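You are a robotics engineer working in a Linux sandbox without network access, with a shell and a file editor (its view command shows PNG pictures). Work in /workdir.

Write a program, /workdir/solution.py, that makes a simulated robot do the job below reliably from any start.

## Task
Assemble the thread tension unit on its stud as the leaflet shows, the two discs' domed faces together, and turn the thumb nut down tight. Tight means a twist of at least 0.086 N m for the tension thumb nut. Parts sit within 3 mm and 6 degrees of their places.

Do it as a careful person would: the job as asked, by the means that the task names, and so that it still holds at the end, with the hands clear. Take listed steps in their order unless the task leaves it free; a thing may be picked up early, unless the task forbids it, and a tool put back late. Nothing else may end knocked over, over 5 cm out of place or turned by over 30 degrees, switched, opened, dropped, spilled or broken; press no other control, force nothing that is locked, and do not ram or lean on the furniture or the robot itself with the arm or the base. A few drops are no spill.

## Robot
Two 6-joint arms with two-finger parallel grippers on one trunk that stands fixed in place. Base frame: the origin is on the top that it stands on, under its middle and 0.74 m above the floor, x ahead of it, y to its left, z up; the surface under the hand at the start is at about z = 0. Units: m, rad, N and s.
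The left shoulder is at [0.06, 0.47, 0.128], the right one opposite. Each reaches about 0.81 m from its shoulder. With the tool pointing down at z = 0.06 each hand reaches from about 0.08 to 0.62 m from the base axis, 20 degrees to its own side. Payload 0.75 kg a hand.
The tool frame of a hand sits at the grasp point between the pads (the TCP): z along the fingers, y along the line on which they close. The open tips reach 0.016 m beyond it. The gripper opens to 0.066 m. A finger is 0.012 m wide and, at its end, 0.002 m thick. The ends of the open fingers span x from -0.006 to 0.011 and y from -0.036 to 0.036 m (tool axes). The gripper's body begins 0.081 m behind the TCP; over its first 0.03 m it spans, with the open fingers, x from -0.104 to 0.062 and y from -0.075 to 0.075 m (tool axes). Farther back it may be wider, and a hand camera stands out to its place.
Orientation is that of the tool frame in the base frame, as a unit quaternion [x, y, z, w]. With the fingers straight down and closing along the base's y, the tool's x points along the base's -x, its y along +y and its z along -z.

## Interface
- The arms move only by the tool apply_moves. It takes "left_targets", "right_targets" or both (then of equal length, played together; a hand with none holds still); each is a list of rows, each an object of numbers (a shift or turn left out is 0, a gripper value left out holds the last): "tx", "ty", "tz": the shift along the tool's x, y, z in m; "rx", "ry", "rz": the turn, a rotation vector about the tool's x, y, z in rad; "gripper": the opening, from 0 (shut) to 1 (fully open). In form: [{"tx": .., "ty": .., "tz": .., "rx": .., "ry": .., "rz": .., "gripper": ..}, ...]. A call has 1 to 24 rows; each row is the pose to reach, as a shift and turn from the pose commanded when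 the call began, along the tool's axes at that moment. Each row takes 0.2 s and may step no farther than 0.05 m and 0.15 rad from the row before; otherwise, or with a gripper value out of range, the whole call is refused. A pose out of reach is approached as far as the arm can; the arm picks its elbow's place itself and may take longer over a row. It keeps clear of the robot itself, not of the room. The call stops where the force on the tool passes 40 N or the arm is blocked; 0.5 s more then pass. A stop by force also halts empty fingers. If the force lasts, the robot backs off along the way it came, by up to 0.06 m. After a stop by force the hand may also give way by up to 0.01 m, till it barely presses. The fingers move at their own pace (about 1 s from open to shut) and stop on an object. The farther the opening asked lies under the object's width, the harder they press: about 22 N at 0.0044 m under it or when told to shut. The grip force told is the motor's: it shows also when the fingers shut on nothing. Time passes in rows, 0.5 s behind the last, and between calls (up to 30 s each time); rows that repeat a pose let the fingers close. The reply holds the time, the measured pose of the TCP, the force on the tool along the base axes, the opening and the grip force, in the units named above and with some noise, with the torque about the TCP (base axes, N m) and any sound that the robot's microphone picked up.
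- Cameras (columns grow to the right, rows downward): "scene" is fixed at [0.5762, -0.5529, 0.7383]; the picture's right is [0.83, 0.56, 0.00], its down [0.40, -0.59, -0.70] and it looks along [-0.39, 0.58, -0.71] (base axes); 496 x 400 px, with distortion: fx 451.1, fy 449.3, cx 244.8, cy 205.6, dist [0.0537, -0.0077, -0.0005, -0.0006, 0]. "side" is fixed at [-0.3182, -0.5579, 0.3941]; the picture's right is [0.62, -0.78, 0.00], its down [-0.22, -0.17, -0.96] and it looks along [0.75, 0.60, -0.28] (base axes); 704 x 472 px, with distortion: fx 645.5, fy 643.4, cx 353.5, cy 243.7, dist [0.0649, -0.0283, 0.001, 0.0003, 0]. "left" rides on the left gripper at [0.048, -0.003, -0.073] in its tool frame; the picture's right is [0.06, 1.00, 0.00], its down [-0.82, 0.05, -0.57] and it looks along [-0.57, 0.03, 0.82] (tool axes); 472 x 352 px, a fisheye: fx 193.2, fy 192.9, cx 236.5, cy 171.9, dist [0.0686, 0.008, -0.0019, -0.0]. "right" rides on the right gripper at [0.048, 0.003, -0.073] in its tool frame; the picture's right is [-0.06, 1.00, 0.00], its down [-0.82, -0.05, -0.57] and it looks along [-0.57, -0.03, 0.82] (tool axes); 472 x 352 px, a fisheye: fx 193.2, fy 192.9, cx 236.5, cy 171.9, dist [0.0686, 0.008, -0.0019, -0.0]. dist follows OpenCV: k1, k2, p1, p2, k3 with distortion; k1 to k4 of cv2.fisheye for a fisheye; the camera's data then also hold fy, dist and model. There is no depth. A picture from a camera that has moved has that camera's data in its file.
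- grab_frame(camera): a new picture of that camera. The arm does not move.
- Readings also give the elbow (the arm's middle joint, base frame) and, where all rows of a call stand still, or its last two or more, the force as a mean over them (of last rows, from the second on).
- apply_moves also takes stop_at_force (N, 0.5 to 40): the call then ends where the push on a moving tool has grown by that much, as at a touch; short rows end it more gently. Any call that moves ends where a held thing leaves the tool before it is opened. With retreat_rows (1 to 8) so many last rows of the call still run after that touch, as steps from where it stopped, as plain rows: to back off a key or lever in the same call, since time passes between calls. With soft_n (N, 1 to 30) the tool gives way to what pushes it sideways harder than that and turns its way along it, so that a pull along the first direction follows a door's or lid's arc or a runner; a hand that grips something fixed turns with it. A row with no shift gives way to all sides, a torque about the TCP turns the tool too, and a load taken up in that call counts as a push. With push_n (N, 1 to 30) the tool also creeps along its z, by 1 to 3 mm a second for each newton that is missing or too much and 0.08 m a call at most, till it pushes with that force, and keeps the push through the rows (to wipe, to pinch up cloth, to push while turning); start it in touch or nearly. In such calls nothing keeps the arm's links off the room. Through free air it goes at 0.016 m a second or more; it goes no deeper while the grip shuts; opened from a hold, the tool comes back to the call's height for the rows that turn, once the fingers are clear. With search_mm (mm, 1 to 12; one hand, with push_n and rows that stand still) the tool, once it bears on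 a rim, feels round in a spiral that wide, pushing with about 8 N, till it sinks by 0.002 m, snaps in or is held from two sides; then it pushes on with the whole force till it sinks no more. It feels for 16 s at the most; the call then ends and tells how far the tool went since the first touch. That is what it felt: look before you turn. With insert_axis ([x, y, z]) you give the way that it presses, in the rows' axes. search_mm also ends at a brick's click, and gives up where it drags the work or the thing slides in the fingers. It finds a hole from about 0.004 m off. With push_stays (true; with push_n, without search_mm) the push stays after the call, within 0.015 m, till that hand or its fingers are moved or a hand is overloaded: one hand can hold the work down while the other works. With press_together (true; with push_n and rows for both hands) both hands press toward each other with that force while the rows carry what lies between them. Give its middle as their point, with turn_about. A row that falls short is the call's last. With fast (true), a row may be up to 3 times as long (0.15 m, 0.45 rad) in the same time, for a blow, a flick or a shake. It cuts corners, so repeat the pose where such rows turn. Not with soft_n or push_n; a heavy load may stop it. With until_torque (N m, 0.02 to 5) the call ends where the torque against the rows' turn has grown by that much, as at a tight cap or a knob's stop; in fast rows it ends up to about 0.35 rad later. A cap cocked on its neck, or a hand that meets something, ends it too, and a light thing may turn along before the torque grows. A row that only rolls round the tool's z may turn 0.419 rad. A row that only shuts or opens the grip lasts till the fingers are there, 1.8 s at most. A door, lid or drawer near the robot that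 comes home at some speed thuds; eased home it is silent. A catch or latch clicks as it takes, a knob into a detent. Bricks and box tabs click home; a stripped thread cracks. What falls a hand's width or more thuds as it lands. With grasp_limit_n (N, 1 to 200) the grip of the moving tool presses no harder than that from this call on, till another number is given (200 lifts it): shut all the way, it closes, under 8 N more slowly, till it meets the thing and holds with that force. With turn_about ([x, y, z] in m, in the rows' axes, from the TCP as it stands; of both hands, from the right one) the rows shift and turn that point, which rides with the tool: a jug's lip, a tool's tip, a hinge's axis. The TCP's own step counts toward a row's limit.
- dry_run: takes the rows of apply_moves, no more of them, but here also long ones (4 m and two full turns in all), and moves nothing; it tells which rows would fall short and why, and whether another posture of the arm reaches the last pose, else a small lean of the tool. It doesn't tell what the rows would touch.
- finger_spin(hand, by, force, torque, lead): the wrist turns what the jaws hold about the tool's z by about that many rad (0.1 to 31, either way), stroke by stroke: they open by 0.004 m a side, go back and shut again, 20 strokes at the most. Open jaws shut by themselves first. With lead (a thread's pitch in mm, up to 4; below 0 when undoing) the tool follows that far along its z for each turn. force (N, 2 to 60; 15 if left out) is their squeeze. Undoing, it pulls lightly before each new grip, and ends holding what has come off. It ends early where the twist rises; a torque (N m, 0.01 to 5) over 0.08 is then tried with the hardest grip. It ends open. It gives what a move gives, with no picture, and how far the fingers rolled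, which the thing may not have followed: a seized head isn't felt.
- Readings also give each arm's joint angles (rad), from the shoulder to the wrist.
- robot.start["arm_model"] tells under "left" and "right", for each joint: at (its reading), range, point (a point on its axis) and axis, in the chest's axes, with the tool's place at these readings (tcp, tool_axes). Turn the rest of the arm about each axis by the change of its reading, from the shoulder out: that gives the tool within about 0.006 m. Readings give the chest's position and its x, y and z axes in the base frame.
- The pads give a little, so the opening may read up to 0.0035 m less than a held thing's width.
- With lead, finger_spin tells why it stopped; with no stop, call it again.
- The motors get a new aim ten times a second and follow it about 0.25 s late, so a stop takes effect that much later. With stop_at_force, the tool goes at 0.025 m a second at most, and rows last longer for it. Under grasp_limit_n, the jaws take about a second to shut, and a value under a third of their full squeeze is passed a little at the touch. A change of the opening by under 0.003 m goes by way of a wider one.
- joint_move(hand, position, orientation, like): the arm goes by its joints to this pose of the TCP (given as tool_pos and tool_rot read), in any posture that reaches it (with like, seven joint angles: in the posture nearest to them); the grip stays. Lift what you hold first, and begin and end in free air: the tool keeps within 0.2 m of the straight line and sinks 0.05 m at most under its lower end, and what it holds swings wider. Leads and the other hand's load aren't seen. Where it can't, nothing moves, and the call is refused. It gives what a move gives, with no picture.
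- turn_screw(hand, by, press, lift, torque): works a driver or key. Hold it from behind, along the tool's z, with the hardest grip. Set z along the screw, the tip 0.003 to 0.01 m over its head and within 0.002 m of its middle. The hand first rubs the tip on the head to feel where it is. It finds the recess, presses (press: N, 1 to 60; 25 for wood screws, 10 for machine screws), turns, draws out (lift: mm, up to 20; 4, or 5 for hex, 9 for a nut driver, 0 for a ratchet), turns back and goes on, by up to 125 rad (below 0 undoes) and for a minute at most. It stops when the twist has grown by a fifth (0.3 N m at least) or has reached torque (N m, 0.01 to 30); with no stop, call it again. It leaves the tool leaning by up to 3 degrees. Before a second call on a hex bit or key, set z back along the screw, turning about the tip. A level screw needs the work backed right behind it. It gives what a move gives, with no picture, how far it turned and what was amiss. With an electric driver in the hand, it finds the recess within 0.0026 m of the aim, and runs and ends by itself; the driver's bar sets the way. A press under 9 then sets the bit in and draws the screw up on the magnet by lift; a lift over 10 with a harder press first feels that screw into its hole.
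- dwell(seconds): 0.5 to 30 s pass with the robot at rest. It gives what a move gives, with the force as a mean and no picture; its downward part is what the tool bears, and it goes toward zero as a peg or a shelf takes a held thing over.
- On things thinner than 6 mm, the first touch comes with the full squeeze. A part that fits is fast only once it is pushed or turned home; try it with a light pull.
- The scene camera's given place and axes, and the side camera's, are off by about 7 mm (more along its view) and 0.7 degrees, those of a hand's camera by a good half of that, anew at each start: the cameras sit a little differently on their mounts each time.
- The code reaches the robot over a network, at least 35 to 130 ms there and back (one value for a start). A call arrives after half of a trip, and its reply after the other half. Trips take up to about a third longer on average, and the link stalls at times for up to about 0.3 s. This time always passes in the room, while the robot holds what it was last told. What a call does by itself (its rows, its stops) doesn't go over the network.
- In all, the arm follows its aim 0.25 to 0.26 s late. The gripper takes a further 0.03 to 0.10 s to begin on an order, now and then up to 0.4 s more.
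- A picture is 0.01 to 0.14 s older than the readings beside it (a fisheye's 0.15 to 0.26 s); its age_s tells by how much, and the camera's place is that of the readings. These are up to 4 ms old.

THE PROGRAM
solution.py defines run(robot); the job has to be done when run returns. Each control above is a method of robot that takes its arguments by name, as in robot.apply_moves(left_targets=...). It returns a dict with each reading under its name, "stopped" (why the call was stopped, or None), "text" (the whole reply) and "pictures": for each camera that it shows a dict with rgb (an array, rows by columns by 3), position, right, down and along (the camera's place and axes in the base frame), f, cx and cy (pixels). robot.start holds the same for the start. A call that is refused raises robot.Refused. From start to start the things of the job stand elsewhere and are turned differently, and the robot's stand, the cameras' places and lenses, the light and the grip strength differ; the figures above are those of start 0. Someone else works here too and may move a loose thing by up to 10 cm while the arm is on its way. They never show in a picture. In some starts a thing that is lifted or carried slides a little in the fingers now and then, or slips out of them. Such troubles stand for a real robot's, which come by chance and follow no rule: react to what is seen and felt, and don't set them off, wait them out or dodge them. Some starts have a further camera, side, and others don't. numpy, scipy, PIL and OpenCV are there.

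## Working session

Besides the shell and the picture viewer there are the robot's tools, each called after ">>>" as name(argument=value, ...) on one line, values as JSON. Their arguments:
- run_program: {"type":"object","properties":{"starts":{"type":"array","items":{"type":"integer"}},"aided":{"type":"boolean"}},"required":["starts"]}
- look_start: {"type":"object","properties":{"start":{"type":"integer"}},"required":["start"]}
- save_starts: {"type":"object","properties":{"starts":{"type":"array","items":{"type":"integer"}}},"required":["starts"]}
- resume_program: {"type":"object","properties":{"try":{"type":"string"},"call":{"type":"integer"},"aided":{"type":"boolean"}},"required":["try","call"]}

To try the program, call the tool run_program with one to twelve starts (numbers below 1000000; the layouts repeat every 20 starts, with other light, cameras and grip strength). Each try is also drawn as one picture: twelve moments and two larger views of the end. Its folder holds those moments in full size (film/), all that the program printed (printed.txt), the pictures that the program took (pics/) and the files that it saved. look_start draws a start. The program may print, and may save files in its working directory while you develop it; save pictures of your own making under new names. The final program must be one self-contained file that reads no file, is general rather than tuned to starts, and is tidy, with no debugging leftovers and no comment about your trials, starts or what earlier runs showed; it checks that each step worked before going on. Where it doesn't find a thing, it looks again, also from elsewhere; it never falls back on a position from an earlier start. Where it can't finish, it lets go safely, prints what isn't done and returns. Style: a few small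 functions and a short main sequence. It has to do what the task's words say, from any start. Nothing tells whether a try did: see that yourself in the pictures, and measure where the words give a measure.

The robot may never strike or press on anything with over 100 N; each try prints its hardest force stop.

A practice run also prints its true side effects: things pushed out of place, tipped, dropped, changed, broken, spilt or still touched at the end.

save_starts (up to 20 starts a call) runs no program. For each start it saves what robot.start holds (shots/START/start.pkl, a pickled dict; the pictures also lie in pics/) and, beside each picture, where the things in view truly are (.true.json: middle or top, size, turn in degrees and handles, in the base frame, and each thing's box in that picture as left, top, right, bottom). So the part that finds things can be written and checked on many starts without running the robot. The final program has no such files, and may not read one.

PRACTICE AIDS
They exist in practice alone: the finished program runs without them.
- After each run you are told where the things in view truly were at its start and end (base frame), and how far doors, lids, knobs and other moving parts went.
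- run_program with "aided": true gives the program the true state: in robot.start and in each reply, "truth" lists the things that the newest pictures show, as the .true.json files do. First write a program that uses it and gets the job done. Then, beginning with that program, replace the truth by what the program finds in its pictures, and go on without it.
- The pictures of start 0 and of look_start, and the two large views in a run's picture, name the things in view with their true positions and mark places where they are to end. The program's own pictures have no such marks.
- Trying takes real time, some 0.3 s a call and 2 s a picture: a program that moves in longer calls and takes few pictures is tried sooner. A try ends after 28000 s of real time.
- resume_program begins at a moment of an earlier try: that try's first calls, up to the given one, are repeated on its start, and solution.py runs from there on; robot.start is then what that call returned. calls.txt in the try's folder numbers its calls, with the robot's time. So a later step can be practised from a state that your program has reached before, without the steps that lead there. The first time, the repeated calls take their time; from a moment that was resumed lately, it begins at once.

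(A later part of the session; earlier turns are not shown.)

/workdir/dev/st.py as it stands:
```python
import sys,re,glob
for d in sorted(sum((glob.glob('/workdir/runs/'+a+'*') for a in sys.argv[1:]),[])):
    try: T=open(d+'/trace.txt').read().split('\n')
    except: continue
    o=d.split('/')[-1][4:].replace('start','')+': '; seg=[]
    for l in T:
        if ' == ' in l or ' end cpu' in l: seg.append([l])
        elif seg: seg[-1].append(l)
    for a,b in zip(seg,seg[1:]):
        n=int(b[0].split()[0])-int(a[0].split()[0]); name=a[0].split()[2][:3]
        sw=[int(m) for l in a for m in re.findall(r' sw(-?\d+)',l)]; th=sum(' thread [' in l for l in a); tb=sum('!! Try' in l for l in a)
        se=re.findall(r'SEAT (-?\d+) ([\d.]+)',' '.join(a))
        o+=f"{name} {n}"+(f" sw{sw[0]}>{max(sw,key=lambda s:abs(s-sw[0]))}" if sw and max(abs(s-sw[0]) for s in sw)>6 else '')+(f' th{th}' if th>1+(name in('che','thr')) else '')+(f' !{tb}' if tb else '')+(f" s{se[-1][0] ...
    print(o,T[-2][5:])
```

>>> run_program(starts=[0,1,4,7,8,13,14,15,17,18], aided=true)

```text
start 0: the program ran to its end; ended at 1843 s after 871 calls; force stops 0; side effects: none; picture: runs/025_start0/film.png
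truly, at the start (base frame, m): tension stud block middle [0.342, -0.021, 0.064], turned 45.0 degrees; spring barrel middle [0.359, 0.31, 0.021], turned -114.0 degrees; check spring middle [0.274, 0.205, 0.025], turned 0.0 degrees; thread guard middle [0.288, 0.117, 0.019], turned 15.0 degrees; tension disc middle [0.355, 0.14, 0.023], turned -90.0 degrees; tension disc middle [0.355, 0.22, 0.023], turned -90.0 degrees; release washer middle [0.265, -0.145, 0.023], turned -90.0 degrees; beehive spring middle [0.376, -0.243, 0.019], turned -127.0 degrees; stop washer middle [0.265, -0.3, 0.023], turned -90.0 degrees; numbered dial middle [0.355, -0.16, 0.018], turned -90.0 degrees; tension thumb nut middle [0.315, -0.209, 0.019], turned 16.0 degrees; tension unit board middle [0.35, -0.01, 0.014], turned -90.0 degrees; tension unit leaflet middle [0.615, 0.02, 0.133], turned -92.0 degrees; blue shorts middle [0.296, -0.545, 0.031]; grey mending basket middle [0.31, -0.544, 0.03], turned -90.0 degrees
truly, at the end (base frame, m): tension stud block middle [0.342, -0.023, 0.064], turned 43.0 degrees; spring barrel middle [0.341, -0.024, 0.052], turned 139.0 degrees; check spring middle [0.348, -0.018, 0.057], turned 42.0 degrees; thread guard middle [0.347, -0.019, 0.067], turned 43.0 degrees; tension disc middle [0.342, -0.023, 0.065], turned -177.0 degrees; tension disc middle [0.341, -0.023, 0.069], turned -177.0 degrees; release washer middle [0.341, -0.023, 0.073], turned -106.0 degrees; beehive spring middle [0.341, -0.024, 0.082], turned -115.0 degrees; stop washer middle [0.341, -0.024, 0.091], turned -88.0 degrees; numbered dial middle [0.341, -0.024, 0.099], turned -88.0 degrees; tension thumb nut middle [0.342, -0.023, 0.112], turned 31.0 degrees; red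 t-shirt middle [0.315, 0.526, 0.036]; blue shorts middle [0.296, -0.545, 0.031]; cream mending basket middle [0.31, 0.524, 0.03], turned -90.0 degrees; grey mending basket middle [0.31, -0.544, 0.03], turned -90.0 degrees; folded red t-shirt middle [0.065, 0.7, 0.031], turned -89.0 degrees
869 The tension unit is assembled and the thumb nut is tight.

start 1: the program ran to its end; ended at 1472 s after 716 calls; force stops 0; side effects: none; picture: runs/025_start1/film.png
truly, at the start (base frame, m): tension stud block middle [0.317, 0.028, 0.064], turned 122.0 degrees; spring barrel middle [0.306, 0.267, 0.021], turned 131.0 degrees; check spring middle [0.274, 0.205, 0.025], turned 0.0 degrees; thread guard middle [0.18, 0.018, 0.014], turned 6.0 degrees; tension disc middle [0.355, 0.14, 0.023], turned -90.0 degrees; tension disc middle [0.355, 0.22, 0.023], turned -90.0 degrees; release washer middle [0.265, -0.145, 0.023], turned -90.0 degrees; beehive spring middle [0.441, -0.148, 0.019], turned 45.0 degrees; stop washer middle [0.265, -0.3, 0.023], turned -90.0 degrees; numbered dial middle [0.355, -0.16, 0.018], turned -90.0 degrees; tension thumb nut middle [0.204, -0.146, 0.019], turned 28.0 degrees; tension unit board middle [0.35, -0.01, 0.014], turned -90.0 degrees; tension unit leaflet middle [0.605, -0.01, 0.133], turned -90.0 degrees; red t-shirt middle [0.315, 0.525, 0.036]
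truly, at the end (base frame, m): tension stud block middle [0.316, 0.029, 0.064], turned 121.0 degrees; spring barrel middle [0.316, 0.029, 0.052], turned 111.0 degrees; check spring middle [0.311, 0.037, 0.057], turned 123.0 degrees; thread guard middle [0.312, 0.035, 0.067], turned 123.0 degrees; tension disc middle [0.316, 0.029, 0.065], turned -108.0 degrees; tension disc middle [0.316, 0.028, 0.069], turned -109.0 degrees; release washer middle [0.316, 0.028, 0.073], turned -27.0 degrees; beehive spring middle [0.316, 0.029, 0.082], turned 116.0 degrees; stop washer middle [0.316, 0.029, 0.091], turned -21.0 degrees; numbered dial middle [0.316, 0.028, 0.099], turned -9.0 degrees; tension thumb nut middle [0.316, 0.029, 0.112], turned -113.0 degrees; red t-shirt middle [0.315, 0.525, 0.036]; blue shorts middle [0.296, -0.545, 0.031]; cream mending basket middle [0.31, 0.524, 0.03], turned -90.0 degrees; grey mending basket middle [0.31, -0.544, 0.03], turned -90.0 degrees; folded red t-shirt middle [0.065, 0.7, 0.031], turned -89.0 degrees
714 The tension unit is assembled and the thumb nut is tight.

start 4: the program ran to its end; ended at 1741 s after 836 calls; force stops 0; side effects: none; picture: runs/025_start4/film.png
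truly, at the start (base frame, m): tension stud block middle [0.379, 0.022, 0.064], turned -80.0 degrees; spring barrel middle [0.298, 0.078, 0.021], turned 125.0 degrees; check spring middle [0.274, 0.205, 0.025], turned 0.0 degrees; thread guard middle [0.096, 0.237, 0.007], turned -143.0 degrees; tension disc middle [0.355, 0.14, 0.023], turned -90.0 degrees; tension disc middle [0.355, 0.22, 0.023], turned -90.0 degrees; release washer middle [0.265, -0.145, 0.023], turned -90.0 degrees; beehive spring middle [0.42, -0.297, 0.019], turned 102.0 degrees; stop washer middle [0.265, -0.3, 0.023], turned -90.0 degrees; numbered dial middle [0.355, -0.16, 0.018], turned -90.0 degrees; tension thumb nut middle [0.225, -0.16, 0.019], turned -110.0 degrees; tension unit board middle [0.35, -0.01, 0.014], turned -90.0 degrees; tension unit leaflet middle [0.613, 0.027, 0.133], turned -92.0 degrees; blue shorts middle [0.296, -0.545, 0.031]; grey mending basket middle [0.31, -0.544, 0.03], turned -90.0 degrees
truly, at the end (base frame, m): tension stud block middle [0.377, 0.025, 0.064], turned -83.0 degrees; spring barrel middle [0.377, 0.025, 0.052], turned 131.0 degrees; check spring middle [0.379, 0.016, 0.057], turned -84.0 degrees; thread guard middle [0.378, 0.017, 0.067], turned -84.0 degrees; tension disc middle [0.377, 0.025, 0.065], turned -117.0 degrees; tension disc middle [0.377, 0.024, 0.069], turned -129.0 degrees; release washer middle [0.377, 0.025, 0.073], turned -61.0 degrees; beehive spring middle [0.378, 0.024, 0.082], turned -104.0 degrees; stop washer middle [0.377, 0.025, 0.091], turned -158.0 degrees; numbered dial middle [0.376, 0.024, 0.099], turned 139.0 degrees; tension thumb nut middle [0.377, 0.025, 0.112], turned -57.0 degrees; red t-shirt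 middle [0.315, 0.526, 0.036]; blue shorts middle [0.296, -0.545, 0.031]; cream mending basket middle [0.31, 0.524, 0.03], turned -90.0 degrees; grey mending basket middle [0.31, -0.544, 0.03], turned -90.0 degrees; folded blue shorts middle [0.07, -0.722, 0.023], turned -90.0 degrees
422 Trying again: the right arm was stopped: stopped in row 20 (right hand): the held thing le
424 Trying again: the beehive spring has slipped out of the fingers.
431 Trying again: the beehive spring is not on the stud.
834 The tension unit is assembled and the thumb nut is tight.

start 7: the program ran to its end; ended at 1531 s after 715 calls; force stops 0; side effects: none; picture: runs/025_start7/film.png
truly, at the start (base frame, m): tension stud block middle [0.213, -0.067, 0.064], turned -165.0 degrees; spring barrel middle [0.366, 0.094, 0.021], turned -43.0 degrees; check spring middle [0.274, 0.205, 0.025], turned 0.0 degrees; thread guard middle [0.371, 0.042, 0.019], turned -4.0 degrees; tension disc middle [0.355, 0.14, 0.023], turned -90.0 degrees; tension disc middle [0.355, 0.22, 0.023], turned -90.0 degrees; release washer middle [0.265, -0.145, 0.023], turned -90.0 degrees; beehive spring middle [0.287, -0.358, 0.019], turned -21.0 degrees; stop washer middle [0.265, -0.3, 0.023], turned -90.0 degrees; numbered dial middle [0.355, -0.16, 0.018], turned -90.0 degrees; tension thumb nut middle [0.389, -0.262, 0.019], turned -152.0 degrees; tension unit board middle [0.35, -0.01, 0.014], turned -90.0 degrees; blue shorts middle [0.296, -0.545, 0.031]; grey mending basket middle [0.31, -0.544, 0.03], turned -90.0 degrees; tension unit leaflet middle [0.619, -0.02, 0.133], turned -89.0 degrees
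truly, at the end (base frame, m): tension stud block middle [0.213, -0.068, 0.064], turned -167.0 degrees; spring barrel middle [0.213, -0.067, 0.052], turned 9.0 degrees; check spring middle [0.204, -0.069, 0.057], turned -169.0 degrees; thread guard middle [0.206, -0.069, 0.067], turned -167.0 degrees; tension disc middle [0.213, -0.068, 0.065], turned -38.0 degrees; tension disc middle [0.213, -0.068, 0.069], turned -39.0 degrees; release washer middle [0.213, -0.068, 0.073], turned -134.0 degrees; beehive spring middle [0.213, -0.068, 0.082], turned -66.0 degrees; numbered dial middle [0.213, -0.068, 0.099], turned -116.0 degrees; tension thumb nut middle [0.213, -0.068, 0.112], turned 160.0 degrees; red t-shirt middle [0.315, 0.525, 0.036]; blue shorts middle [0.296, -0.545, 0.031]; cream mending basket middle [0.31, 0.524, 0.03], turned -90.0 degrees; grey mending basket middle [0.31, -0.544, 0.03], turned -90.0 degrees; folded red t-shirt middle [0.065, 0.7, 0.031], turned -89.0 degrees; folded red t-shirt middle [0.075, 0.704, 0.01], turned -91.0 degrees
713 The tension unit is assembled and the thumb nut is tight.

start 8: the program ran to its end; ended at 1496 s after 716 calls; force stops 0; side effects: none; picture: runs/025_start8/film.png
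truly, at the start (base frame, m): tension stud block middle [0.231, 0.036, 0.064], turned 38.0 degrees; spring barrel middle [0.364, 0.091, 0.021], turned -168.0 degrees; check spring middle [0.274, 0.205, 0.025], turned 0.0 degrees; thread guard middle [0.268, 0.314, 0.019], turned -15.0 degrees; tension disc middle [0.355, 0.14, 0.023], turned -90.0 degrees; tension disc middle [0.355, 0.22, 0.023], turned -90.0 degrees; release washer middle [0.265, -0.145, 0.023], turned -90.0 degrees; beehive spring middle [0.335, -0.041, 0.019], turned 123.0 degrees; stop washer middle [0.265, -0.3, 0.023], turned -90.0 degrees; numbered dial middle [0.355, -0.16, 0.018], turned -90.0 degrees; tension thumb nut middle [0.452, -0.03, 0.019], turned -99.0 degrees; tension unit board middle [0.35, -0.01, 0.014], turned -90.0 degrees; tension unit leaflet middle [0.615, 0.03, 0.133], turned -89.0 degrees; red t-shirt middle [0.315, 0.526, 0.036]; cream mending basket middle [0.31, 0.524, 0.03], turned -90.0 degrees
truly, at the end (base frame, m): tension stud block middle [0.231, 0.037, 0.064], turned 37.0 degrees; spring barrel middle [0.231, 0.037, 0.052], turned 98.0 degrees; check spring middle [0.238, 0.043, 0.057], turned 38.0 degrees; thread guard middle [0.237, 0.041, 0.067], turned 37.0 degrees; tension disc middle [0.23, 0.037, 0.065], turned 176.0 degrees; tension disc middle [0.231, 0.036, 0.069], turned 176.0 degrees; release washer middle [0.231, 0.037, 0.073], turned -113.0 degrees; beehive spring middle [0.23, 0.036, 0.082], turned 97.0 degrees; stop washer middle [0.231, 0.036, 0.091], turned -94.0 degrees; numbered dial middle [0.231, 0.037, 0.099], turned -94.0 degrees; tension thumb nut middle [0.231, 0.037, 0.112], turned -120.0 degrees; red t-shirt middle [0.315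, 0.526, 0.036]; cream mending basket middle [0.31, 0.524, 0.03], turned -90.0 degrees; blue shorts middle [0.296, -0.545, 0.031]; grey mending basket middle [0.31, -0.544, 0.03], turned -90.0 degrees; folded red t-shirt middle [0.065, 0.7, 0.031], turned -89.0 degrees
714 The tension unit is assembled and the thumb nut is tight.

start 13: the program ran to its end; ended at 1618 s after 787 calls; force stops 0; side effects: none; picture: runs/025_start13/film.png
truly, at the start (base frame, m): tension stud block middle [0.341, -0.048, 0.064], turned 100.0 degrees; spring barrel middle [0.196, -0.106, 0.021], turned 30.0 degrees; check spring middle [0.274, 0.205, 0.025], turned 0.0 degrees; thread guard middle [0.13, 0.166, 0.007], turned -36.0 degrees; tension disc middle [0.355, 0.14, 0.023], turned -90.0 degrees; tension disc middle [0.355, 0.22, 0.023], turned -90.0 degrees; release washer middle [0.265, -0.145, 0.023], turned -90.0 degrees; beehive spring middle [0.222, -0.212, 0.019], turned 111.0 degrees; stop washer middle [0.265, -0.3, 0.023], turned -90.0 degrees; numbered dial middle [0.355, -0.16, 0.018], turned -90.0 degrees; tension thumb nut middle [0.256, -0.004, 0.019], turned 50.0 degrees; tension unit board middle [0.35, -0.01, 0.014], turned -90.0 degrees; tension unit leaflet middle [0.605, -0.01, 0.133], turned -90.0 degrees
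truly, at the end (base frame, m): tension stud block middle [0.34, -0.049, 0.064], turned 99.0 degrees; spring barrel middle [0.34, -0.049, 0.052], turned 50.0 degrees; check spring middle [0.339, -0.04, 0.057], turned 99.0 degrees; thread guard middle [0.339, -0.042, 0.067], turned 100.0 degrees; tension disc middle [0.34, -0.049, 0.065], turned -120.0 degrees; tension disc middle [0.34, -0.049, 0.069], turned -120.0 degrees; release washer middle [0.341, -0.049, 0.073], turned -48.0 degrees; beehive spring middle [0.34, -0.048, 0.082], turned 153.0 degrees; stop washer middle [0.34, -0.049, 0.091], turned -41.0 degrees; numbered dial middle [0.34, -0.049, 0.099], turned -42.0 degrees; tension thumb nut middle [0.34, -0.049, 0.112], turned 56.0 degrees; red t-shirt middle [0.315, 0.525, 0.036]; blue shorts middle [0.296, -0.545, 0.031]; cream mending basket middle [0.31, 0.524, 0.03], turned -90.0 degrees; grey mending basket middle [0.31, -0.544, 0.03], turned -90.0 degrees; folded red t-shirt middle [0.065, 0.7, 0.031], turned -89.0 degrees
564 Trying again: the right arm was stopped: stopped in row 9 (right hand): the held thing lef
566 Trying again: the thumb nut has slipped out of the fingers.
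785 The tension unit is assembled and the thumb nut is tight.

start 14: the program ran to its end; ended at 1726 s after 807 calls; force stops 0; side effects: none; picture: runs/025_start14/film.png
truly, at the start (base frame, m): tension stud block middle [0.397, 0.045, 0.064], turned -61.0 degrees; spring barrel middle [0.38, 0.312, 0.021], turned 176.0 degrees; check spring middle [0.274, 0.205, 0.025], turned 0.0 degrees; thread guard middle [0.24, 0.263, 0.019], turned -22.0 degrees; tension disc middle [0.355, 0.14, 0.023], turned -90.0 degrees; tension disc middle [0.355, 0.22, 0.023], turned -90.0 degrees; release washer middle [0.265, -0.145, 0.023], turned -90.0 degrees; beehive spring middle [0.414, -0.1, 0.019], turned -49.0 degrees; stop washer middle [0.265, -0.3, 0.023], turned -90.0 degrees; numbered dial middle [0.355, -0.16, 0.018], turned -90.0 degrees; tension thumb nut middle [0.335, -0.267, 0.019], turned -38.0 degrees; tension unit board middle [0.35, -0.01, 0.014], turned -90.0 degrees; tension unit leaflet middle [0.605, -0.01, 0.133], turned -90.0 degrees; blue shorts middle [0.296, -0.545, 0.031]; grey mending basket middle [0.31, -0.544, 0.03], turned -90.0 degrees; red t-shirt middle [0.315, 0.525, 0.036]
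truly, at the end (base frame, m): tension stud block middle [0.393, 0.048, 0.064], turned -66.0 degrees; spring barrel middle [0.393, 0.048, 0.052], turned 143.0 degrees; check spring middle [0.397, 0.04, 0.057], turned -67.0 degrees; thread guard middle [0.396, 0.041, 0.067], turned -67.0 degrees; tension disc middle [0.392, 0.048, 0.065], turned -137.0 degrees; tension disc middle [0.393, 0.048, 0.069], turned -107.0 degrees; release washer middle [0.393, 0.048, 0.073], turned -56.0 degrees; beehive spring middle [0.393, 0.048, 0.082], turned -8.0 degrees; stop washer middle [0.392, 0.047, 0.091], turned 143.0 degrees; numbered dial middle [0.392, 0.047, 0.099], turned -57.0 degrees; tension thumb nut middle [0.393, 0.048, 0.112], turned 172.0 degrees; red t-shirt middle [0.315, 0.525, 0.036]; blue shorts middle [0.296, -0.545, 0.031]; cream mending basket middle [0.31, 0.524, 0.03], turned -90.0 degrees; grey mending basket middle [0.31, -0.544, 0.03], turned -90.0 degrees; folded red t-shirt middle [0.065, 0.7, 0.031], turned -89.0 degrees
805 The tension unit is assembled and the thumb nut is tight.

start 15: the program ran to its end; ended at 3278 s after 1176 calls; force stops 0; side effects: none; picture: runs/025_start15/film.png
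truly, at the start (base frame, m): tension stud block middle [0.408, -0.01, 0.064], turned -109.0 degrees; spring barrel middle [0.283, 0.162, 0.021], turned -151.0 degrees; check spring middle [0.274, 0.205, 0.025], turned 0.0 degrees; thread guard middle [0.115, 0.012, 0.007], turned 178.0 degrees; tension disc middle [0.355, 0.14, 0.023], turned -90.0 degrees; tension disc middle [0.355, 0.22, 0.023], turned -90.0 degrees; release washer middle [0.265, -0.145, 0.023], turned -90.0 degrees; beehive spring middle [0.172, -0.267, 0.007], turned -175.0 degrees; stop washer middle [0.265, -0.3, 0.023], turned -90.0 degrees; numbered dial middle [0.355, -0.16, 0.018], turned -90.0 degrees; tension thumb nut middle [0.147, -0.212, 0.007], turned 112.0 degrees; tension unit board middle [0.35, -0.01, 0.014], turned -90.0 degrees; tension unit leaflet middle [0.62, 0.028, 0.133], turned -91.0 degrees; blue shorts middle [0.296, -0.545, 0.031]; grey mending basket middle [0.31, -0.544, 0.03], turned -90.0 degrees
truly, at the end (base frame, m): tension stud block middle [0.386, 0.026, 0.064], turned -114.0 degrees; spring barrel middle [0.385, 0.026, 0.052], turned 153.0 degrees; check spring middle [0.381, 0.018, 0.057], turned -115.0 degrees; thread guard middle [0.382, 0.019, 0.067], turned -116.0 degrees; tension disc middle [0.385, 0.026, 0.065], turned -149.0 degrees; tension disc middle [0.386, 0.026, 0.069], turned -159.0 degrees; release washer middle [0.385, 0.026, 0.073], turned -90.0 degrees; beehive spring middle [0.386, 0.025, 0.082], turned 147.0 degrees; stop washer middle [0.386, 0.026, 0.091], turned 92.0 degrees; numbered dial middle [0.386, 0.026, 0.099], turned 20.0 degrees; tension thumb nut middle [0.386, 0.026, 0.112], turned 43.0 degrees; red t-shirt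 middle [0.315, 0.525, 0.036]; blue shorts middle [0.296, -0.545, 0.031]; cream mending basket middle [0.31, 0.524, 0.03], turned -90.0 degrees; grey mending basket middle [0.31, -0.544, 0.03], turned -90.0 degrees; folded red t-shirt middle [0.065, 0.7, 0.031], turned -89.0 degrees
782 Trying again: the block is not where it was.
837 Trying again: the block is not in sight.
893 Trying again: the block is not in sight.
950 Trying again: the block is not in sight.
1006 Trying again: the block is not in sight.
1062 Trying again: the block is not in sight.
1118 Trying again: the block is not in sight.
1174 Giving up, as the block is not in sight. Not done: thumb nut.

start 17: the program ran to its end; ended at 3497 s after 1256 calls; force stops 0; side effects: none; picture: runs/025_start17/film.png
truly, at the start (base frame, m): tension stud block middle [0.345, -0.033, 0.064], turned -12.0 degrees; spring barrel middle [0.453, 0.235, 0.021], turned -86.0 degrees; check spring middle [0.274, 0.205, 0.025], turned 0.0 degrees; thread guard middle [0.188, 0.271, 0.014], turned -103.0 degrees; tension disc middle [0.355, 0.14, 0.023], turned -90.0 degrees; tension disc middle [0.355, 0.22, 0.023], turned -90.0 degrees; release washer middle [0.265, -0.145, 0.023], turned -90.0 degrees; beehive spring middle [0.222, -0.294, 0.019], turned 57.0 degrees; stop washer middle [0.265, -0.3, 0.023], turned -90.0 degrees; numbered dial middle [0.355, -0.16, 0.018], turned -90.0 degrees; tension thumb nut middle [0.199, -0.096, 0.019], turned -145.0 degrees; tension unit board middle [0.35, -0.01, 0.014], turned -90.0 degrees; tension unit leaflet middle [0.617, -0.001, 0.133], turned -90.0 degrees; blue shorts middle [0.296, -0.545, 0.031]; grey mending basket middle [0.31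, -0.544, 0.03], turned -90.0 degrees
truly, at the end (base frame, m): tension stud block middle [0.345, -0.035, 0.064], turned -14.0 degrees; spring barrel middle [0.345, -0.034, 0.052], turned -70.0 degrees; check spring middle [0.354, -0.037, 0.057], turned -13.0 degrees; thread guard middle [0.352, -0.037, 0.067], turned -14.0 degrees; tension disc middle [0.344, -0.035, 0.065], turned -63.0 degrees; tension disc middle [0.344, -0.035, 0.069], turned -63.0 degrees; release washer middle [0.345, -0.035, 0.073], turned -162.0 degrees; beehive spring middle [0.344, -0.035, 0.082], turned 2.0 degrees; stop washer middle [0.344, -0.035, 0.091], turned -144.0 degrees; numbered dial middle [0.344, -0.035, 0.099], turned -145.0 degrees; tension thumb nut middle [0.345, -0.035, 0.112], turned 156.0 degrees; red t-shirt middle [0.315, 0.526, 0.036]; blue shorts middle [0.296, -0.545, 0.031]; cream mending basket middle [0.31, 0.524, 0.03], turned -90.0 degrees; grey mending basket middle [0.31, -0.544, 0.03], turned -90.0 degrees; folded red t-shirt middle [0.065, 0.7, 0.031], turned -89.0 degrees
396 Trying again: the lower disc is not where it was.
706 Trying again: the block is not where it was.
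765 Trying again: the block is not in sight.
960 Trying again: the block is not where it was.
1019 Trying again: the block is not in sight.
1078 Trying again: the block is not in sight.
1136 Trying again: the block is not in sight.
1195 Trying again: the block is not in sight.
1254 Giving up, as the block is not in sight. Not done: thumb nut.

start 18: the program ran to its end; ended at 3196 s after 1179 calls; force stops 0; side effects: none; picture: runs/025_start18/film.png
truly, at the start (base frame, m): tension stud block middle [0.175, -0.2, 0.061], turned -102.0 degrees; spring barrel middle [0.383, 0.08, 0.021], turned -138.0 degrees; check spring middle [0.274, 0.205, 0.025], turned 0.0 degrees; thread guard middle [0.108, 0.178, 0.007], turned 117.0 degrees; tension disc middle [0.355, 0.14, 0.023], turned -90.0 degrees; tension disc middle [0.355, 0.22, 0.023], turned -90.0 degrees; release washer middle [0.265, -0.145, 0.023], turned -90.0 degrees; beehive spring middle [0.179, 0.06, 0.007], turned 66.0 degrees; stop washer middle [0.265, -0.3, 0.023], turned -90.0 degrees; numbered dial middle [0.355, -0.16, 0.018], turned -90.0 degrees; tension thumb nut middle [0.221, -0.043, 0.019], turned 42.0 degrees; tension unit board middle [0.35, -0.01, 0.014], turned -90.0 degrees; tension unit leaflet middle [0.611, 0.006, 0.133], turned -90.0 degrees; blue shorts middle [0.296, -0.545, 0.031]; grey mending basket middle [0.31, -0.544, 0.03], turned -90.0 degrees
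truly, at the end (base frame, m): tension stud block middle [0.17, -0.2, 0.06], turned -98.0 degrees; spring barrel middle [0.172, -0.2, 0.048], turned -176.0 degrees; check spring middle [0.17, -0.209, 0.053], turned -98.0 degrees; thread guard middle [0.168, -0.208, 0.063], turned -98.0 degrees; tension disc middle [0.17, -0.2, 0.061], turned 48.0 degrees; tension disc middle [0.169, -0.199, 0.065], turned 50.0 degrees; release washer middle [0.168, -0.2, 0.069], turned -70.0 degrees; beehive spring middle [0.166, -0.199, 0.078], turned 135.0 degrees; stop washer middle [0.165, -0.2, 0.087], turned -114.0 degrees; numbered dial middle [0.163, -0.2, 0.095], turned -114.0 degrees; tension thumb nut middle [0.161, -0.2, 0.107], turned 107.0 degrees; red t-shirt middle [0.315, 0.525, 0.036]; blue shorts middle [0.296, -0.545, 0.031]; cream mending basket middle [0.31, 0.524, 0.03], turned -90.0 degrees; grey mending basket middle [0.31, -0.544, 0.03], turned -90.0 degrees; folded red t-shirt middle [0.065, 0.7, 0.031], turned -89.0 degrees
662 Trying again: the block is not where it was.
722 Trying again: the block is not in sight.
781 Trying again: the block is not in sight.
840 Trying again: the block is not in sight.
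899 Trying again: the block is not in sight.
958 Trying again: the block is not in sight.
1017 Trying again: the block is not in sight.
1177 Giving up, as the block is not where it was. Not done: thumb nut.
```

```bash
cd /workdir && ls && wc -l src/*.py && ls runs | tail -30 && python3 dev/st.py 025
```

```text
__pycache__
dev
pics
runs
shots
solution.py
src
src_old1
src_old2
src_old3
start0
tab.py
v
   80 src/a_geom.py
  205 src/b_arm.py
   83 src/c_shape.py
   74 src/d_kinds.py
  149 src/e_picture.py
  125 src/f_map.py
  121 src/g_search.py
  222 src/h_job.py
  235 src/i_hands.py
  257 src/j_job.py
 1551 total
019_start115
019_start117
019_start118
021_start11
021_start12
021_start5
021_start6
022_start11
022_start12
022_start2
022_start5
023_start1
023_start10
023_start15
023_start17
023_start18
023_start2
023_start3
023_start6
024_start15
025_start0
025_start1
025_start13
025_start14
025_start15
025_start17
025_start18
025_start4
025_start7
025_start8
0: cpu 57; spr 43 s24/65; che 106 s22/66; thr 149 s42/70; low 57 s0/00; upp 37 s66/90; rel 36 s26/78; bee 49 s17/65; sto 75 s14/67; num 40 s56/81; thu 222 s38/72;  end cpu 283 real 3238
1: cpu 58; spr 46 s34/75; che 99 s31/77; thr 69 s44/74; low 57 s0/00; upp 36 s67/92; rel 44 s30/80; bee 46 s19/67; sto 40 s16/68; num 49 s53/79; thu 172 s46/77;  end cpu 192 real 2737
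13: cpu 58; spr 40 s19/61; che 105 s25/71; thr 89 sw0>-11 s45/75; low 55 s32/79; upp 29 s66/90; rel 43 s27/80; bee 41 s19/69; sto 42 s19/76; num 38 s56/82; thu 247 !2 s43/75;  end cpu 198 real 2947
14: cpu 59; spr 43 s32/73; che 101 s24/69; thr 145 sw1>-9 s48/75; low 60 s0/00; upp 39 s62/88; rel 31 s20/77; bee 44 sw-20>-10 s25/76; sto 63 th2 s16/68; num 40 s54/79; thu 182 s7/50;  end cpu 284 real 3132
15: cpu 74; spr 41 s24/65; che 79 s24/68; thr 78 s41/72; low 52 s19/70; upp 32 s59/84; rel 45 s17/71; bee 76 s16/64; sto 38 s15/65; num 46 s54/82; thu 615 th3 !7 s39/72;  end cpu 956 real 4861
17: cpu 57; spr 36 s36/70; che 107 s13/58; thr 191 s53/79; low 73 !1 s26/83; upp 30 s73/94; rel 37 s26/78; bee 39 s14/61; sto 47 s15/69; num 44 s59/84; thu 595 !7 s32/66;  end cpu 1043 real 4878
18: cpu 59; spr 42 s36/79; che 109 s19/61; thr 106 s55/77; low 54 s4/30; upp 45 s47/79; rel 49 s25/74; bee 44 s16/64; sto 44 s11/61; num 45 s32/64; thu 582 !7 s35/72;  end cpu 854 real 4414
4: cpu 58; spr 44 s21/62; che 88 s30/77; thr 76 sw0>-17 s43/73; low 54 s0/00; upp 33 s64/89; rel 47 s23/73; bee 136 sw-11>60 !3 s16/64; sto 41 s20/78; num 45 s57/83; thu 214 s40/73;  end cpu 211 real 3206
7: cpu 58; spr 38 s22/62; che 76 s14/56; thr 70 sw1>-7 s38/66; low 59 s0/00; upp 33 s65/90; rel 45 s28/76; bee 77 s24/75; sto 46 s20/75; num 44 s65/87; thu 169 s36/70;  end cpu 207 real 2792
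8: cpu 60; spr 47 s30/72; che 84 s22/64; thr 68 s55/79; low 58 s0/00; upp 34 s74/96; rel 51 s29/77; bee 46 s13/59; sto 43 s16/67; num 46 s57/84; thu 179 s37/70;  end cpu 187 real 2736
```

```bash
cd /workdir && cat src/a_geom.py src/b_arm.py src/c_shape.py src/d_kinds.py
```

```text
import collections
import functools
import itertools

import cv2
import numpy as np
from scipy.spatial import ConvexHull
from scipy.spatial.distance import cdist
from scipy.spatial.transform import Rotation

X, Y, Z = np.eye(3)


# ---------------------------------------------------------------- poses (4 x 4, in mm)

def pose(place=(0, 0, 0), turn=None):
    T = np.eye(4)
    T[:3, 3] = place
    if turn is not None:
        T[:3, :3] = turn
    return T


def rot(vector):
    return cv2.Rodrigues(np.array(vector, float))[0]


def rotvec(R):
    sine = np.array([R[2, 1] - R[1, 2], R[0, 2] - R[2, 0], R[1, 0] - R[0, 1]])
    return unit(sine) * np.arctan2(norm(sine), np.trace(R[:3, :3]) - 1)


def spin(axis, degrees):
    return pose(turn=rot(axis * np.radians(degrees)))


def inv(T):
    return pose(-T[:3, :3].T @ T[:3, 3], T[:3, :3].T)


def apply(T, points):
    return np.asarray(points, float) @ T[:3, :3].T + T[:3, 3]


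def unit(v):
    return v / (norm(v)[..., None] + 1e-30)


def norm(v):
    return np.sqrt(np.einsum("...i,...i", v, v))


def angle(a, b):
    return np.degrees(np.arccos(np.clip(unit(a) @ unit(b), -1, 1)))


def nudged(T, d):
    """T shifted by d[:3] and turned by d[3:], both in its own axes."""
    return T @ pose(d[:3], rot(d[3:]))


def offset(A, B):
    """The d for which nudged(A, d) is B."""
    D = inv(A) @ B
    return np.r_[D[:3, 3], rotvec(D)]


def aimed(T, axis):
    """T turned the shortest way so that its z lies along axis."""
    cross = np.cross(T[:3, 2], axis)
    way = unit(cross) if norm(cross) > 1e-6 else T[:3, 0]
    return pose(T[:3, 3], rot(way * np.radians(angle(T[:3, 2], axis))) @ T[:3, :3])


def raised(T, by):
    return pose(Z * by) @ T


def tilt(T):
    return angle(T[:3, 2], Z)


# ---------------------------------------------------------------- the arms

OPEN = 66.0                                                     # mm between the open pads
PAD = np.array([3.4, 0, 16.0])                                  # the middle of the fingertips, in the tool's axes
FRICTION = np.array([2.5, 16.0, 6.5, 2.6, 3.0, 3.0]) * 1e-3    # rad by which each joint trails
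LOWEST = np.array([-2.9, -1.5, 0.3, -2.9, 0.3, -2.98])          # the joints' ranges, with a margin
HIGHEST = np.array([2.9, 1.35, 2.8, 2.9, 2.12, 2.98])


class Trouble(Exception):
    """A step did not work out."""


class Arm:
    """Kinematics of one arm, and moves that make up for the sag and friction of its joints."""

    def __init__(self, robot, name):
        self.robot, self.name = robot, name
        model, chest = robot.start["arm_model"][name], np.array(robot.start["chest position"])
        points = 1000 * (np.array([model["point"][i] for i in (1, 3, 5)] + [model["tcp"]]) + chest)
        self.shoulder, self.links = points[0], norm(np.diff(points, axis=0))
        self.side = np.sign(self.shoulder[1])
        self.error = np.zeros(18)       # of the joints' zeros, of the camera's mount, and the joints' play
        self.drift = np.zeros(6)        # -1..1: the way each joint moved last
        self.aim = None                 # the pose last commanded, while it is known
        self.note(robot.start)
        self.mount = inv(self.forward(self.reading)) @ camera_pose(robot.start["pictures"][name])

    def note(self, reply):
        turn = Rotation.from_quat(reply[self.name + "_tool_rot"]).as_matrix()
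        self.reading = self.inverse(pose(1000 * np.array(reply[self.name + "_tool_pos"]), turn))
        self.width = 1000 * reply[self.name + "_width"]
        self.force = np.array(reply[self.name + "_ft_force"])
        self.twist = turn[:, 2] @ reply[self.name + "_wrist_torque"]
        return reply

    @property
    def joints(self):
        return self.reading + self.error[:6] + self.error[12:]

    @property
    def pose(self):
        return self.forward(self.joints)

    @property
    def camera(self):
        return self.camera_at(self.reading)

    def camera_at(self, reading):
        return self.forward(reading + self.error[:6] + self.error[12:]) @ nudged(self.mount, self.error[6:12])

    def frames(self, q):
        T, frames = pose(self.shoulder), []
        for axis, turn, length in zip((Z, Y, Y, Z, Y, Z), q, (0, *self.links[:2], 0, 0, self.links[2])):
            T = T @ pose(turn=rot(axis * turn)) @ pose(Z * length)
            frames.append(T)
        return frames

    def forward(self, q):
        return self.frames(q)[-1]

    def inverse(self, T):
        upper, fore, hand = self.links
        wrist = T[:3, 3] - hand * T[:3, 2] - self.shoulder
        elbow = np.arccos(np.clip((wrist @ wrist - upper ** 2 - fore ** 2) / (2 * upper * fore), -1, 1))
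        swing = np.arctan2(wrist[1], wrist[0])
        lift = np.arctan2(norm(wrist[:2]), wrist[2]) - np.arctan2(fore * np.sin(elbow), upper + fore * np.cos(elbow))
        R = (rot(Z * swing) @ rot(Y * (lift + elbow))).T @ T[:3, :3]
        return np.array([swing, lift, elbow, np.arctan2(R[1, 2], R[0, 2]),
                         np.arccos(np.clip(R[2, 2], -1, 1)), np.arctan2(R[2, 1], -R[2, 0])])

    def ease(self, T):
        """How far all joints are from the ends of their ranges at T."""
        q = self.inverse(T)
        return min(np.min(q - LOWEST), np.min(HIGHEST - q))

    def reaches(self, T, margin=0.0):
        return self.ease(T) > margin

    def facing(self, place, turn=0.0, lean=0.0):
        """The tool at place, fingers down, camera toward the shoulder; turned, and leant (+: camera higher)."""
        heading = np.degrees(np.arctan2(place[1] - self.shoulder[1], place[0] - self.shoulder[0]))
        return pose(place) @ spin(Z, heading + turn) @ spin(Y, 180 + lean)

    def command(self, q):
        """The pose to ask for so that the joints truly come to q."""
        reach = norm((self.frames(q)[2][:3, 3] - self.shoulder)[:2])
        sag = np.array([0, -4.5e-5 * reach, -7.3e-3, 0, 0, 0])
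        return self.forward(q - self.joints + self.reading + sag + FRICTION * self.drift)

    def play(self, path, grip=None):
        """Run through the joint angles of path, one row each."""
        if self.aim is None:
            self.take_aim()
        aims, last, self.drift = [self.aim], self.joints, np.zeros(6)
        for q in path:
            self.drift, last = np.clip(self.drift + (q - last) / 0.0007, -1, 1), q
            step = offset(aims[-1], self.command(q))
            count = int(max(norm(step[:3]) / 48, norm(step[3:]) / 0.145)) + 1
            aims += [nudged(aims[-1], step * (i + 1) / count) for i in range(count)]
        for first in range(1, len(aims), 24):
            self.send([offset(self.aim, T) for T in aims[first:first + 24]], grip)

    def send(self, steps, grip=None, **options):
        """One call of apply_moves, with rows of mm and rad from the present aim."""
        rows = [dict(zip(("tx", "ty", "tz", "rx", "ry", "rz"), map(float, np.r_[d[:3] / 1000, d[3:]]))) for d in steps]
        if grip is not None:
            rows = [dict(row, gripper=float(np.clip(grip / OPEN, 0, 1))) for row in rows]
        reply = self.note(self.robot.apply_moves(**{self.name + "_targets": rows}, **options))
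        self.aim = None if self.aim is None or reply["stopped"] else nudged(self.aim, steps[-1])
        if reply["stopped"] and not options:
            raise Trouble(f"the {self.name} arm was stopped: {reply['stopped']}")
        return reply

    def take_aim(self):
        """Rows count from the last command; make that a known pose again."""
        self.drift[:] = 0
        aim = self.command(self.joints)
        self.note(self.robot.joint_move(hand=self.name, position=(aim[:3, 3] / 1000).tolist(),
                                        orientation=Rotation.from_matrix(aim[:3, :3]).as_quat().tolist()))
        self.aim = aim

    def line(self, goal, step, start=None):
        """Joint angles along the straight way to goal; the wrist rolls the way that its range allows."""
        start = self.pose if start is None else start
        first, last = self.inverse(start), self.inverse(goal)
        turn = np.abs(last - first)
        count = int(max(norm(goal[:3, 3] - start[:3, 3]) / step,
                        (turn[[0, 3, 5]].sum() + np.radians(angle(start[:3, 2], goal[:3, 2]))) / 0.12)) + 1
        path = []
        for share in np.arange(1, count + 1) / count:
            q = first + (last - first) * share
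            T = pose(start[:3, 3] + (goal[:3, 3] - start[:3, 3]) * share, self.forward(q)[:3, :3])
            path.append(self.inverse(T))
        return path

    def go(self, *goals, step=35.0, grip=None):
        """Move through the poses on straight lines, step mm a row."""
        path, start = [], self.pose
        for goal in goals:
            if not self.reaches(goal, -0.08):
                raise Trouble(f"the {self.name} arm does not reach there")
            path += self.line(goal, step, start)
            path, start = path + path[-1:], goal
        self.play(path, grip)
        if norm(self.pose[:3, 3] - goals[-1][:3, 3]) > 8:       # held back on the way
            self.aim = None

    def arrive(self, goal, tolerance=0.8, step=10.0):
        """The joints stick and slip, so a short move may have to be repeated."""
        for _ in range(5):
            self.go(goal, step=step)
            miss = norm(self.pose[:3, 3] - goal[:3, 3])
            if miss < tolerance:
                break
            if miss > 3.5:
                self.aim = None

    def leant(self, T, pivot, most=60):
        """T leant outward about pivot as far as the reach demands, if most degrees will do."""
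        axis = -self.facing(pivot)[:3, 1]
        tries = (pose(pivot) @ spin(axis, lean) @ pose(-pivot) @ T for lean in range(0, most + 1, 2))
        return next(filter(self.reaches, tries), T)

    def aloft(self, T, height):
        """T lifted to height at least."""
        lifted = raised(T, max(height - T[2, 3], 0))
        lifted = self.leant(lifted, lifted[:3, 3])
        return lifted if self.reaches(lifted) else T

    def travel(self, goal, height, grip=None):
        """Up, across at height, and down to goal."""
        self.go(self.aloft(self.pose, height), self.aloft(goal, height), goal, grip=grip)

    def steer(self, held, goal):
        """Joint angles at which held (a pose in the tool's axes) is at goal, by the shoulder's lift and the wrist."""
        def miss(q):
            return offset(goal, self.forward(q) @ held)[[0, 1, 2, 5]]
        q, free = self.joints, np.eye(6)[[1, 3, 4, 5]]
        slopes = np.array([miss(q + 1e-4 * d) - miss(q) for d in free]).T / 1e-4
        return q - np.linalg.solve(slopes, miss(q)) @ free

    def wiggle(self, radius, press):
        """Circle once with the wrist about the present aim, which sinks by press (both in mm)."""
        q = self.inverse(self.aim) + np.eye(6)[1] * press / norm(self.aim[:3, 3] - self.shoulder)
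        turns = 2 * radius + np.arange(10) * np.pi / 4
        swings = np.c_[np.zeros((10, 3)), np.cos(turns), np.sin(turns), 3 * np.cos(2 * turns)] * radius / self.links[2]
        self.send([offset(self.aim, self.forward(q + swing)) for swing in (*swings, 0)])

    def roll(self, **options):
        """Roll by nearly half a turn about the middle of the fingertips; the wrist makes the small circle that this takes."""
        q, turns = self.inverse(self.aim), 0.14 * np.arange(23)
        circle = np.c_[np.sin(q[5] + turns) / np.sin(q[4]), np.cos(q[5] + turns)] * PAD[0] / (self.links[2] + PAD[2])
        swings = np.c_[np.zeros((23, 3)), circle[0] - circle, turns]
        return self.send([offset(self.aim, self.forward(q + swing)) for swing in swings[1:]], **options)

    def grip(self, width, **options):
        self.send([np.zeros(6)] * 2, width, **options)


def camera_pose(data):
    axes = np.array([data["right"], data["down"], data["along"]]).T
    return pose(1000 * np.array(data["position"]), Rotation.from_matrix(axes).as_matrix())


# ---------------------------------------------------------------- shapes

class Solid:
    """The convex hull of some corners, with points along its edges and its rims (radius, z, x; a bore's comes first)."""

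    def __init__(self, corners, spacing=2.0, rims=()):
        self.corners, self.rims = np.array(corners, float), rims
        hull, rows = ConvexHull(self.corners), []
        self.planes = np.unique(hull.equations.round(5), axis=0)
        for face, k in np.ndindex(len(hull.simplices), 3):
            one, two = hull.equations[[face, hull.neighbors[face, k]]]
            if face < hull.neighbors[face, k] and one[:3] @ two[:3] < 0.9999:
                a, b = self.corners[np.delete(hull.simplices[face], k)]
                count = int(norm(b - a) / spacing) + 1
                rows += [np.r_[a + (b - a) * (i + 0.5) / count, unit(b - a), one, two] for i in range(count)]
        for radius, z, x in rims:
            rows += [np.r_[radius * way + [x, 0, z], np.cross(Z, way), 0, 0, 0, 1, 0, 0, 0, -1] for way in unit(ring(1, 0, count=int(14 + 1.5 * radius)))]
        self.points, self.tangents, self.one, self.two = np.split(np.array(rows), [3, 6, 10], axis=1)

    def outline(self, eye):
        """Which of the points lie on a contour or a sharp edge, seen from eye."""
        one, two = self.one @ np.r_[eye, 1] > 0, self.two @ np.r_[eye, 1] > 0
        return (one != two) | (one & ((self.one[:, :3] * self.two[:, :3]).sum(1) < 0.7))

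    def gap(self, points):
        """About how far outside the points lie."""
        return (points @ self.planes[:, :3].T + self.planes[:, 3]).max(-1)

    def hides(self, eye, points, margin):
        """Whether the solid, grown by margin, stands between eye and each point."""
        near, far = (p @ self.planes[:, :3].T + self.planes[:, 3] - margin for p in (points, eye))
        cross = near / (near - far + 1e-12)
        enter = np.where(near > 0, np.where(far < 0, cross, 2), 0).max(1)
        leave = np.where(far > 0, np.where(near < 0, cross, -1), 1).min(1)
        hidden = enter < leave
        for radius, _, x in self.rims[:1]:
            ends = points + np.array([enter, leave])[..., None] * (eye - points)
            hidden &= norm(ends[..., :2] - [x, 0]).max(0) > radius - margin
        return hidden


def ring(radius, z, x=0.0, count=32):
    turns = (np.arange(count) + 0.5) * 2 * np.pi / count
    return np.c_[np.cos(turns), np.sin(turns), 0 * turns] * radius / np.cos(np.pi / count) + [x, 0, z]


def turned(*profile, x=0.0, rims=()):
    """A round solid through (radius, z) pairs."""
    count = 32 if max(profile)[0] > 8 else 16
    corners = np.vstack([ring(radius, z, x, count) for radius, z in profile])
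    return Solid(corners, max(2.0, max(profile)[0] / 4), [(radius, z, x) for radius, z in rims])


def box(xs, ys, zs, spacing=2.0, rims=()):
    return Solid([(x, y, z) for x in xs for y in ys for z in zs], spacing, rims)


class Shape:
    """Solids that form one thing."""

    def __init__(self, *solids):
        self.solids = solids
        self.corners = np.vstack([solid.corners for solid in solids])
        self.points = np.vstack([solid.points for solid in solids])
        self.bare = [sum(other.gap(solid.points) < 0.05 for other in solids) == 1 for solid in solids]

    def hides(self, eye, points, margin=-0.04):
        return np.any([solid.hides(eye, points, margin) for solid in self.solids], axis=0)

    def edges(self, eye):
        """Points and directions of the edges that show from eye."""
        shown = [bare & solid.outline(eye) for solid, bare in zip(self.solids, self.bare)]
        points = np.vstack([solid.points[keep] for solid, keep in zip(self.solids, shown)])
        tangents = np.vstack([solid.tangents[keep] for solid, keep in zip(self.solids, shown)])
        seen = ~self.hides(eye, points)
        return points[seen], tangents[seen]

    def gap(self, other, T):
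        """About how far it is to the other shape at T."""
        theirs, mine = apply(T, other.points), apply(inv(T), self.points)
        return min([solid.gap(theirs).min() for solid in self.solids] + [solid.gap(mine).min() for solid in other.solids])


class Kind:
    """One kind of thing: z is its axis, x points to its eye, tab or pin."""

    def __init__(self, name, *solids, seat=0.0, looks=None, grips=(), eye=None):
        self.name, self.shape = name, Shape(*solids)
        self.seat = seat        # its height in the assembly, over the foot of the block
        self.looks = looks      # its tints as seen from above, and how much it stands out
        self.grips = grips      # x, z and width of the places to hold it by, the best first
        self.eye = eye          # the z of its hole for the pin, if it has one
        self.keyed = eye is not None
        self.radius = self.shape.corners[:, 1].max()
        self.middle = (self.shape.corners.min(0) + self.shape.corners.max(0)) / 2


def disc(height):
    """A tension disc; height maps a distance from its flat side to z."""
    return turned(*[(radius, height(z)) for radius, z in ((15, 0.1), (15, 0.8), (11, 2.8), (5, 3.8))],
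                  rims=[(radius, height(z)) for radius, z in ((3.7, 3.8), (3.4, 0.1), (5.0, 0.1), (13.3, 0.1))])


PIN, PIN_TOP, STUD_TOP = 22.0, 59.0, 104.0
BLOCK = Kind("block", box((-48.7, 48.7), (-38.8, 38.8), (0.8, 27), 5),
             Solid([p for z in (27, 31) for p in (*ring(21, z), *ring(9, z, PIN))], 5),
             turned((3, 31), (3, STUD_TOP - 1), (2.1, STUD_TOP)), turned((1.9, 31), (1.9, PIN_TOP - 0.9), (1.1, PIN_TOP), x=PIN))
BARREL = Kind("spring barrel", turned((12.9, 0.4), (12.9, 9.5), rims=[(3.5, 0.4)]), turned((5, 9.5), (5, 17.6), rims=[(3.5, 17.6)]),
              seat=31, looks=(-1.0, 0.06, -0.18, 0.89), grips=[(0, 5.5, 25)])
CHECK_SPRING = Kind("check spring", turned((7.5, 1.0), (7.5, 6.7), rims=[(6.15, 6.7), (6.15, 1.0)]),
                    turned((4.35, 6.8), (4.35, 7.2), x=PIN, rims=[(3, 7.2)]),
                    seat=41, looks=(0.06, 0.08, -0.24, 0.72), grips=[(0, 5.5, 15)], eye=6.5)
GUARD = Kind("thread guard", turned((14.9, 0), (14.9, 1.7), rims=[(3.9, 1.7), (3.9, 0)]),
             box((10, 29), (-5.9, 5.9), (0, 1.7), rims=[(2.8, 1.7, PIN), (2.8, 0, PIN)]), box((28.5, 29.9), (-5.9, 5.9), (0, 12.5)),
             seat=49.5, looks=(-0.05, 0.17, -0.58, 0.87), grips=[(28.7, 6, 12), (0, 1, 30)], eye=0.0)
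LOWER_DISC = Kind("lower disc", disc(lambda z: z), seat=51, looks=(-0.17, 0.08, -0.17, 0.96), grips=[(0, 0.8, 30)])
UPPER_DISC = Kind("upper disc", disc(lambda z: 4 - z), seat=55, looks=(-0.17, 0.08, -0.17, 0.96), grips=[(0, 3, 30)])
RELEASE_WASHER = Kind("release washer", turned((10.8, 0.6), (10.8, 3.7), rims=[(3.5, 3.7), (3.5, 0.6)]),
                      seat=59, looks=(-0.25, 0.34, -0.48, 0.9), grips=[(0, 2, 21)])
BEEHIVE = Kind("beehive spring", turned((9.1, 0.4), (9.6, 1.1), (5.7, 12.7), (4.8, 13.3), rims=[(4.55, 13.3)]),
               seat=63, looks=(-0.55, -0.11, 0.08, 0.63), grips=[(0, 1.5, 20)])
STOP_WASHER = Kind("stop washer", turned((9, 0.7), (9, 3.3), rims=[(3.45, 3.3), (3.45, 0.7)]),
                   seat=77, looks=(-1.0, 0.05, -0.22, 0.52), grips=[(0, 2, 18)])
DIAL = Kind("numbered dial", turned((17.45, 0.5), (14.7, 11.8), rims=[(3.5, 11.8), (3.5, 0.5)]),
            seat=81, looks=(0.12, 0.02, -0.12, 0.99), grips=[(0, 2, 34)])
NUT = Kind("thumb nut", turned((11.35, 1.5), (11.35, 12.75), rims=[(3.1, 12.75), (3.1, 1.5)]),
           seat=93, looks=(-0.3, 0.22, -0.78, 0.91), grips=[(0, 7, 24)])
PARTS = [BARREL, CHECK_SPRING, GUARD, LOWER_DISC, UPPER_DISC, RELEASE_WASHER, BEEHIVE, STOP_WASHER, DIAL, NUT]


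def jaws(sections, width, spacing):
    """A solid on either side, through rectangles (x from, x to, y from, y to, z)."""
    return [Solid([(x, side * (width / 2 + y), s[4]) for s in sections for x in s[:2] for y in s[2:4]], spacing)
            for side in (1, -1)]


@functools.lru_cache(None)
def fingers(width):
    """The two wedges of the fingers, in the tool's axes."""
    sections = ((-1.5, 8.3, 0, 1.3, 16), (-17.1, 19.8, 3.9, 13.4, -30))
    return Shape(*jaws(sections, width, 3))


@functools.lru_cache(None)
def palm(width):
    """What lies behind the fingers."""
    sections = ((-17, 20, 3, 14, -28), (-26, 27, 4, 50, -55), (-70, 27, 4, 50, -82))
    return Shape(*jaws(sections, width, 8), box((-104, -15), (-75, 75), (-111, -66), 25))


@functools.lru_cache(None)
def hand(width):
    """All of a hand that may run into something."""
    return Shape(*fingers(width).solids, *palm(width).solids[:2], box((-104, 62), (-75, 75), (-150, -81), 12),
                 box((32, 72), (-24, 24), (-90, -60), 8))
```

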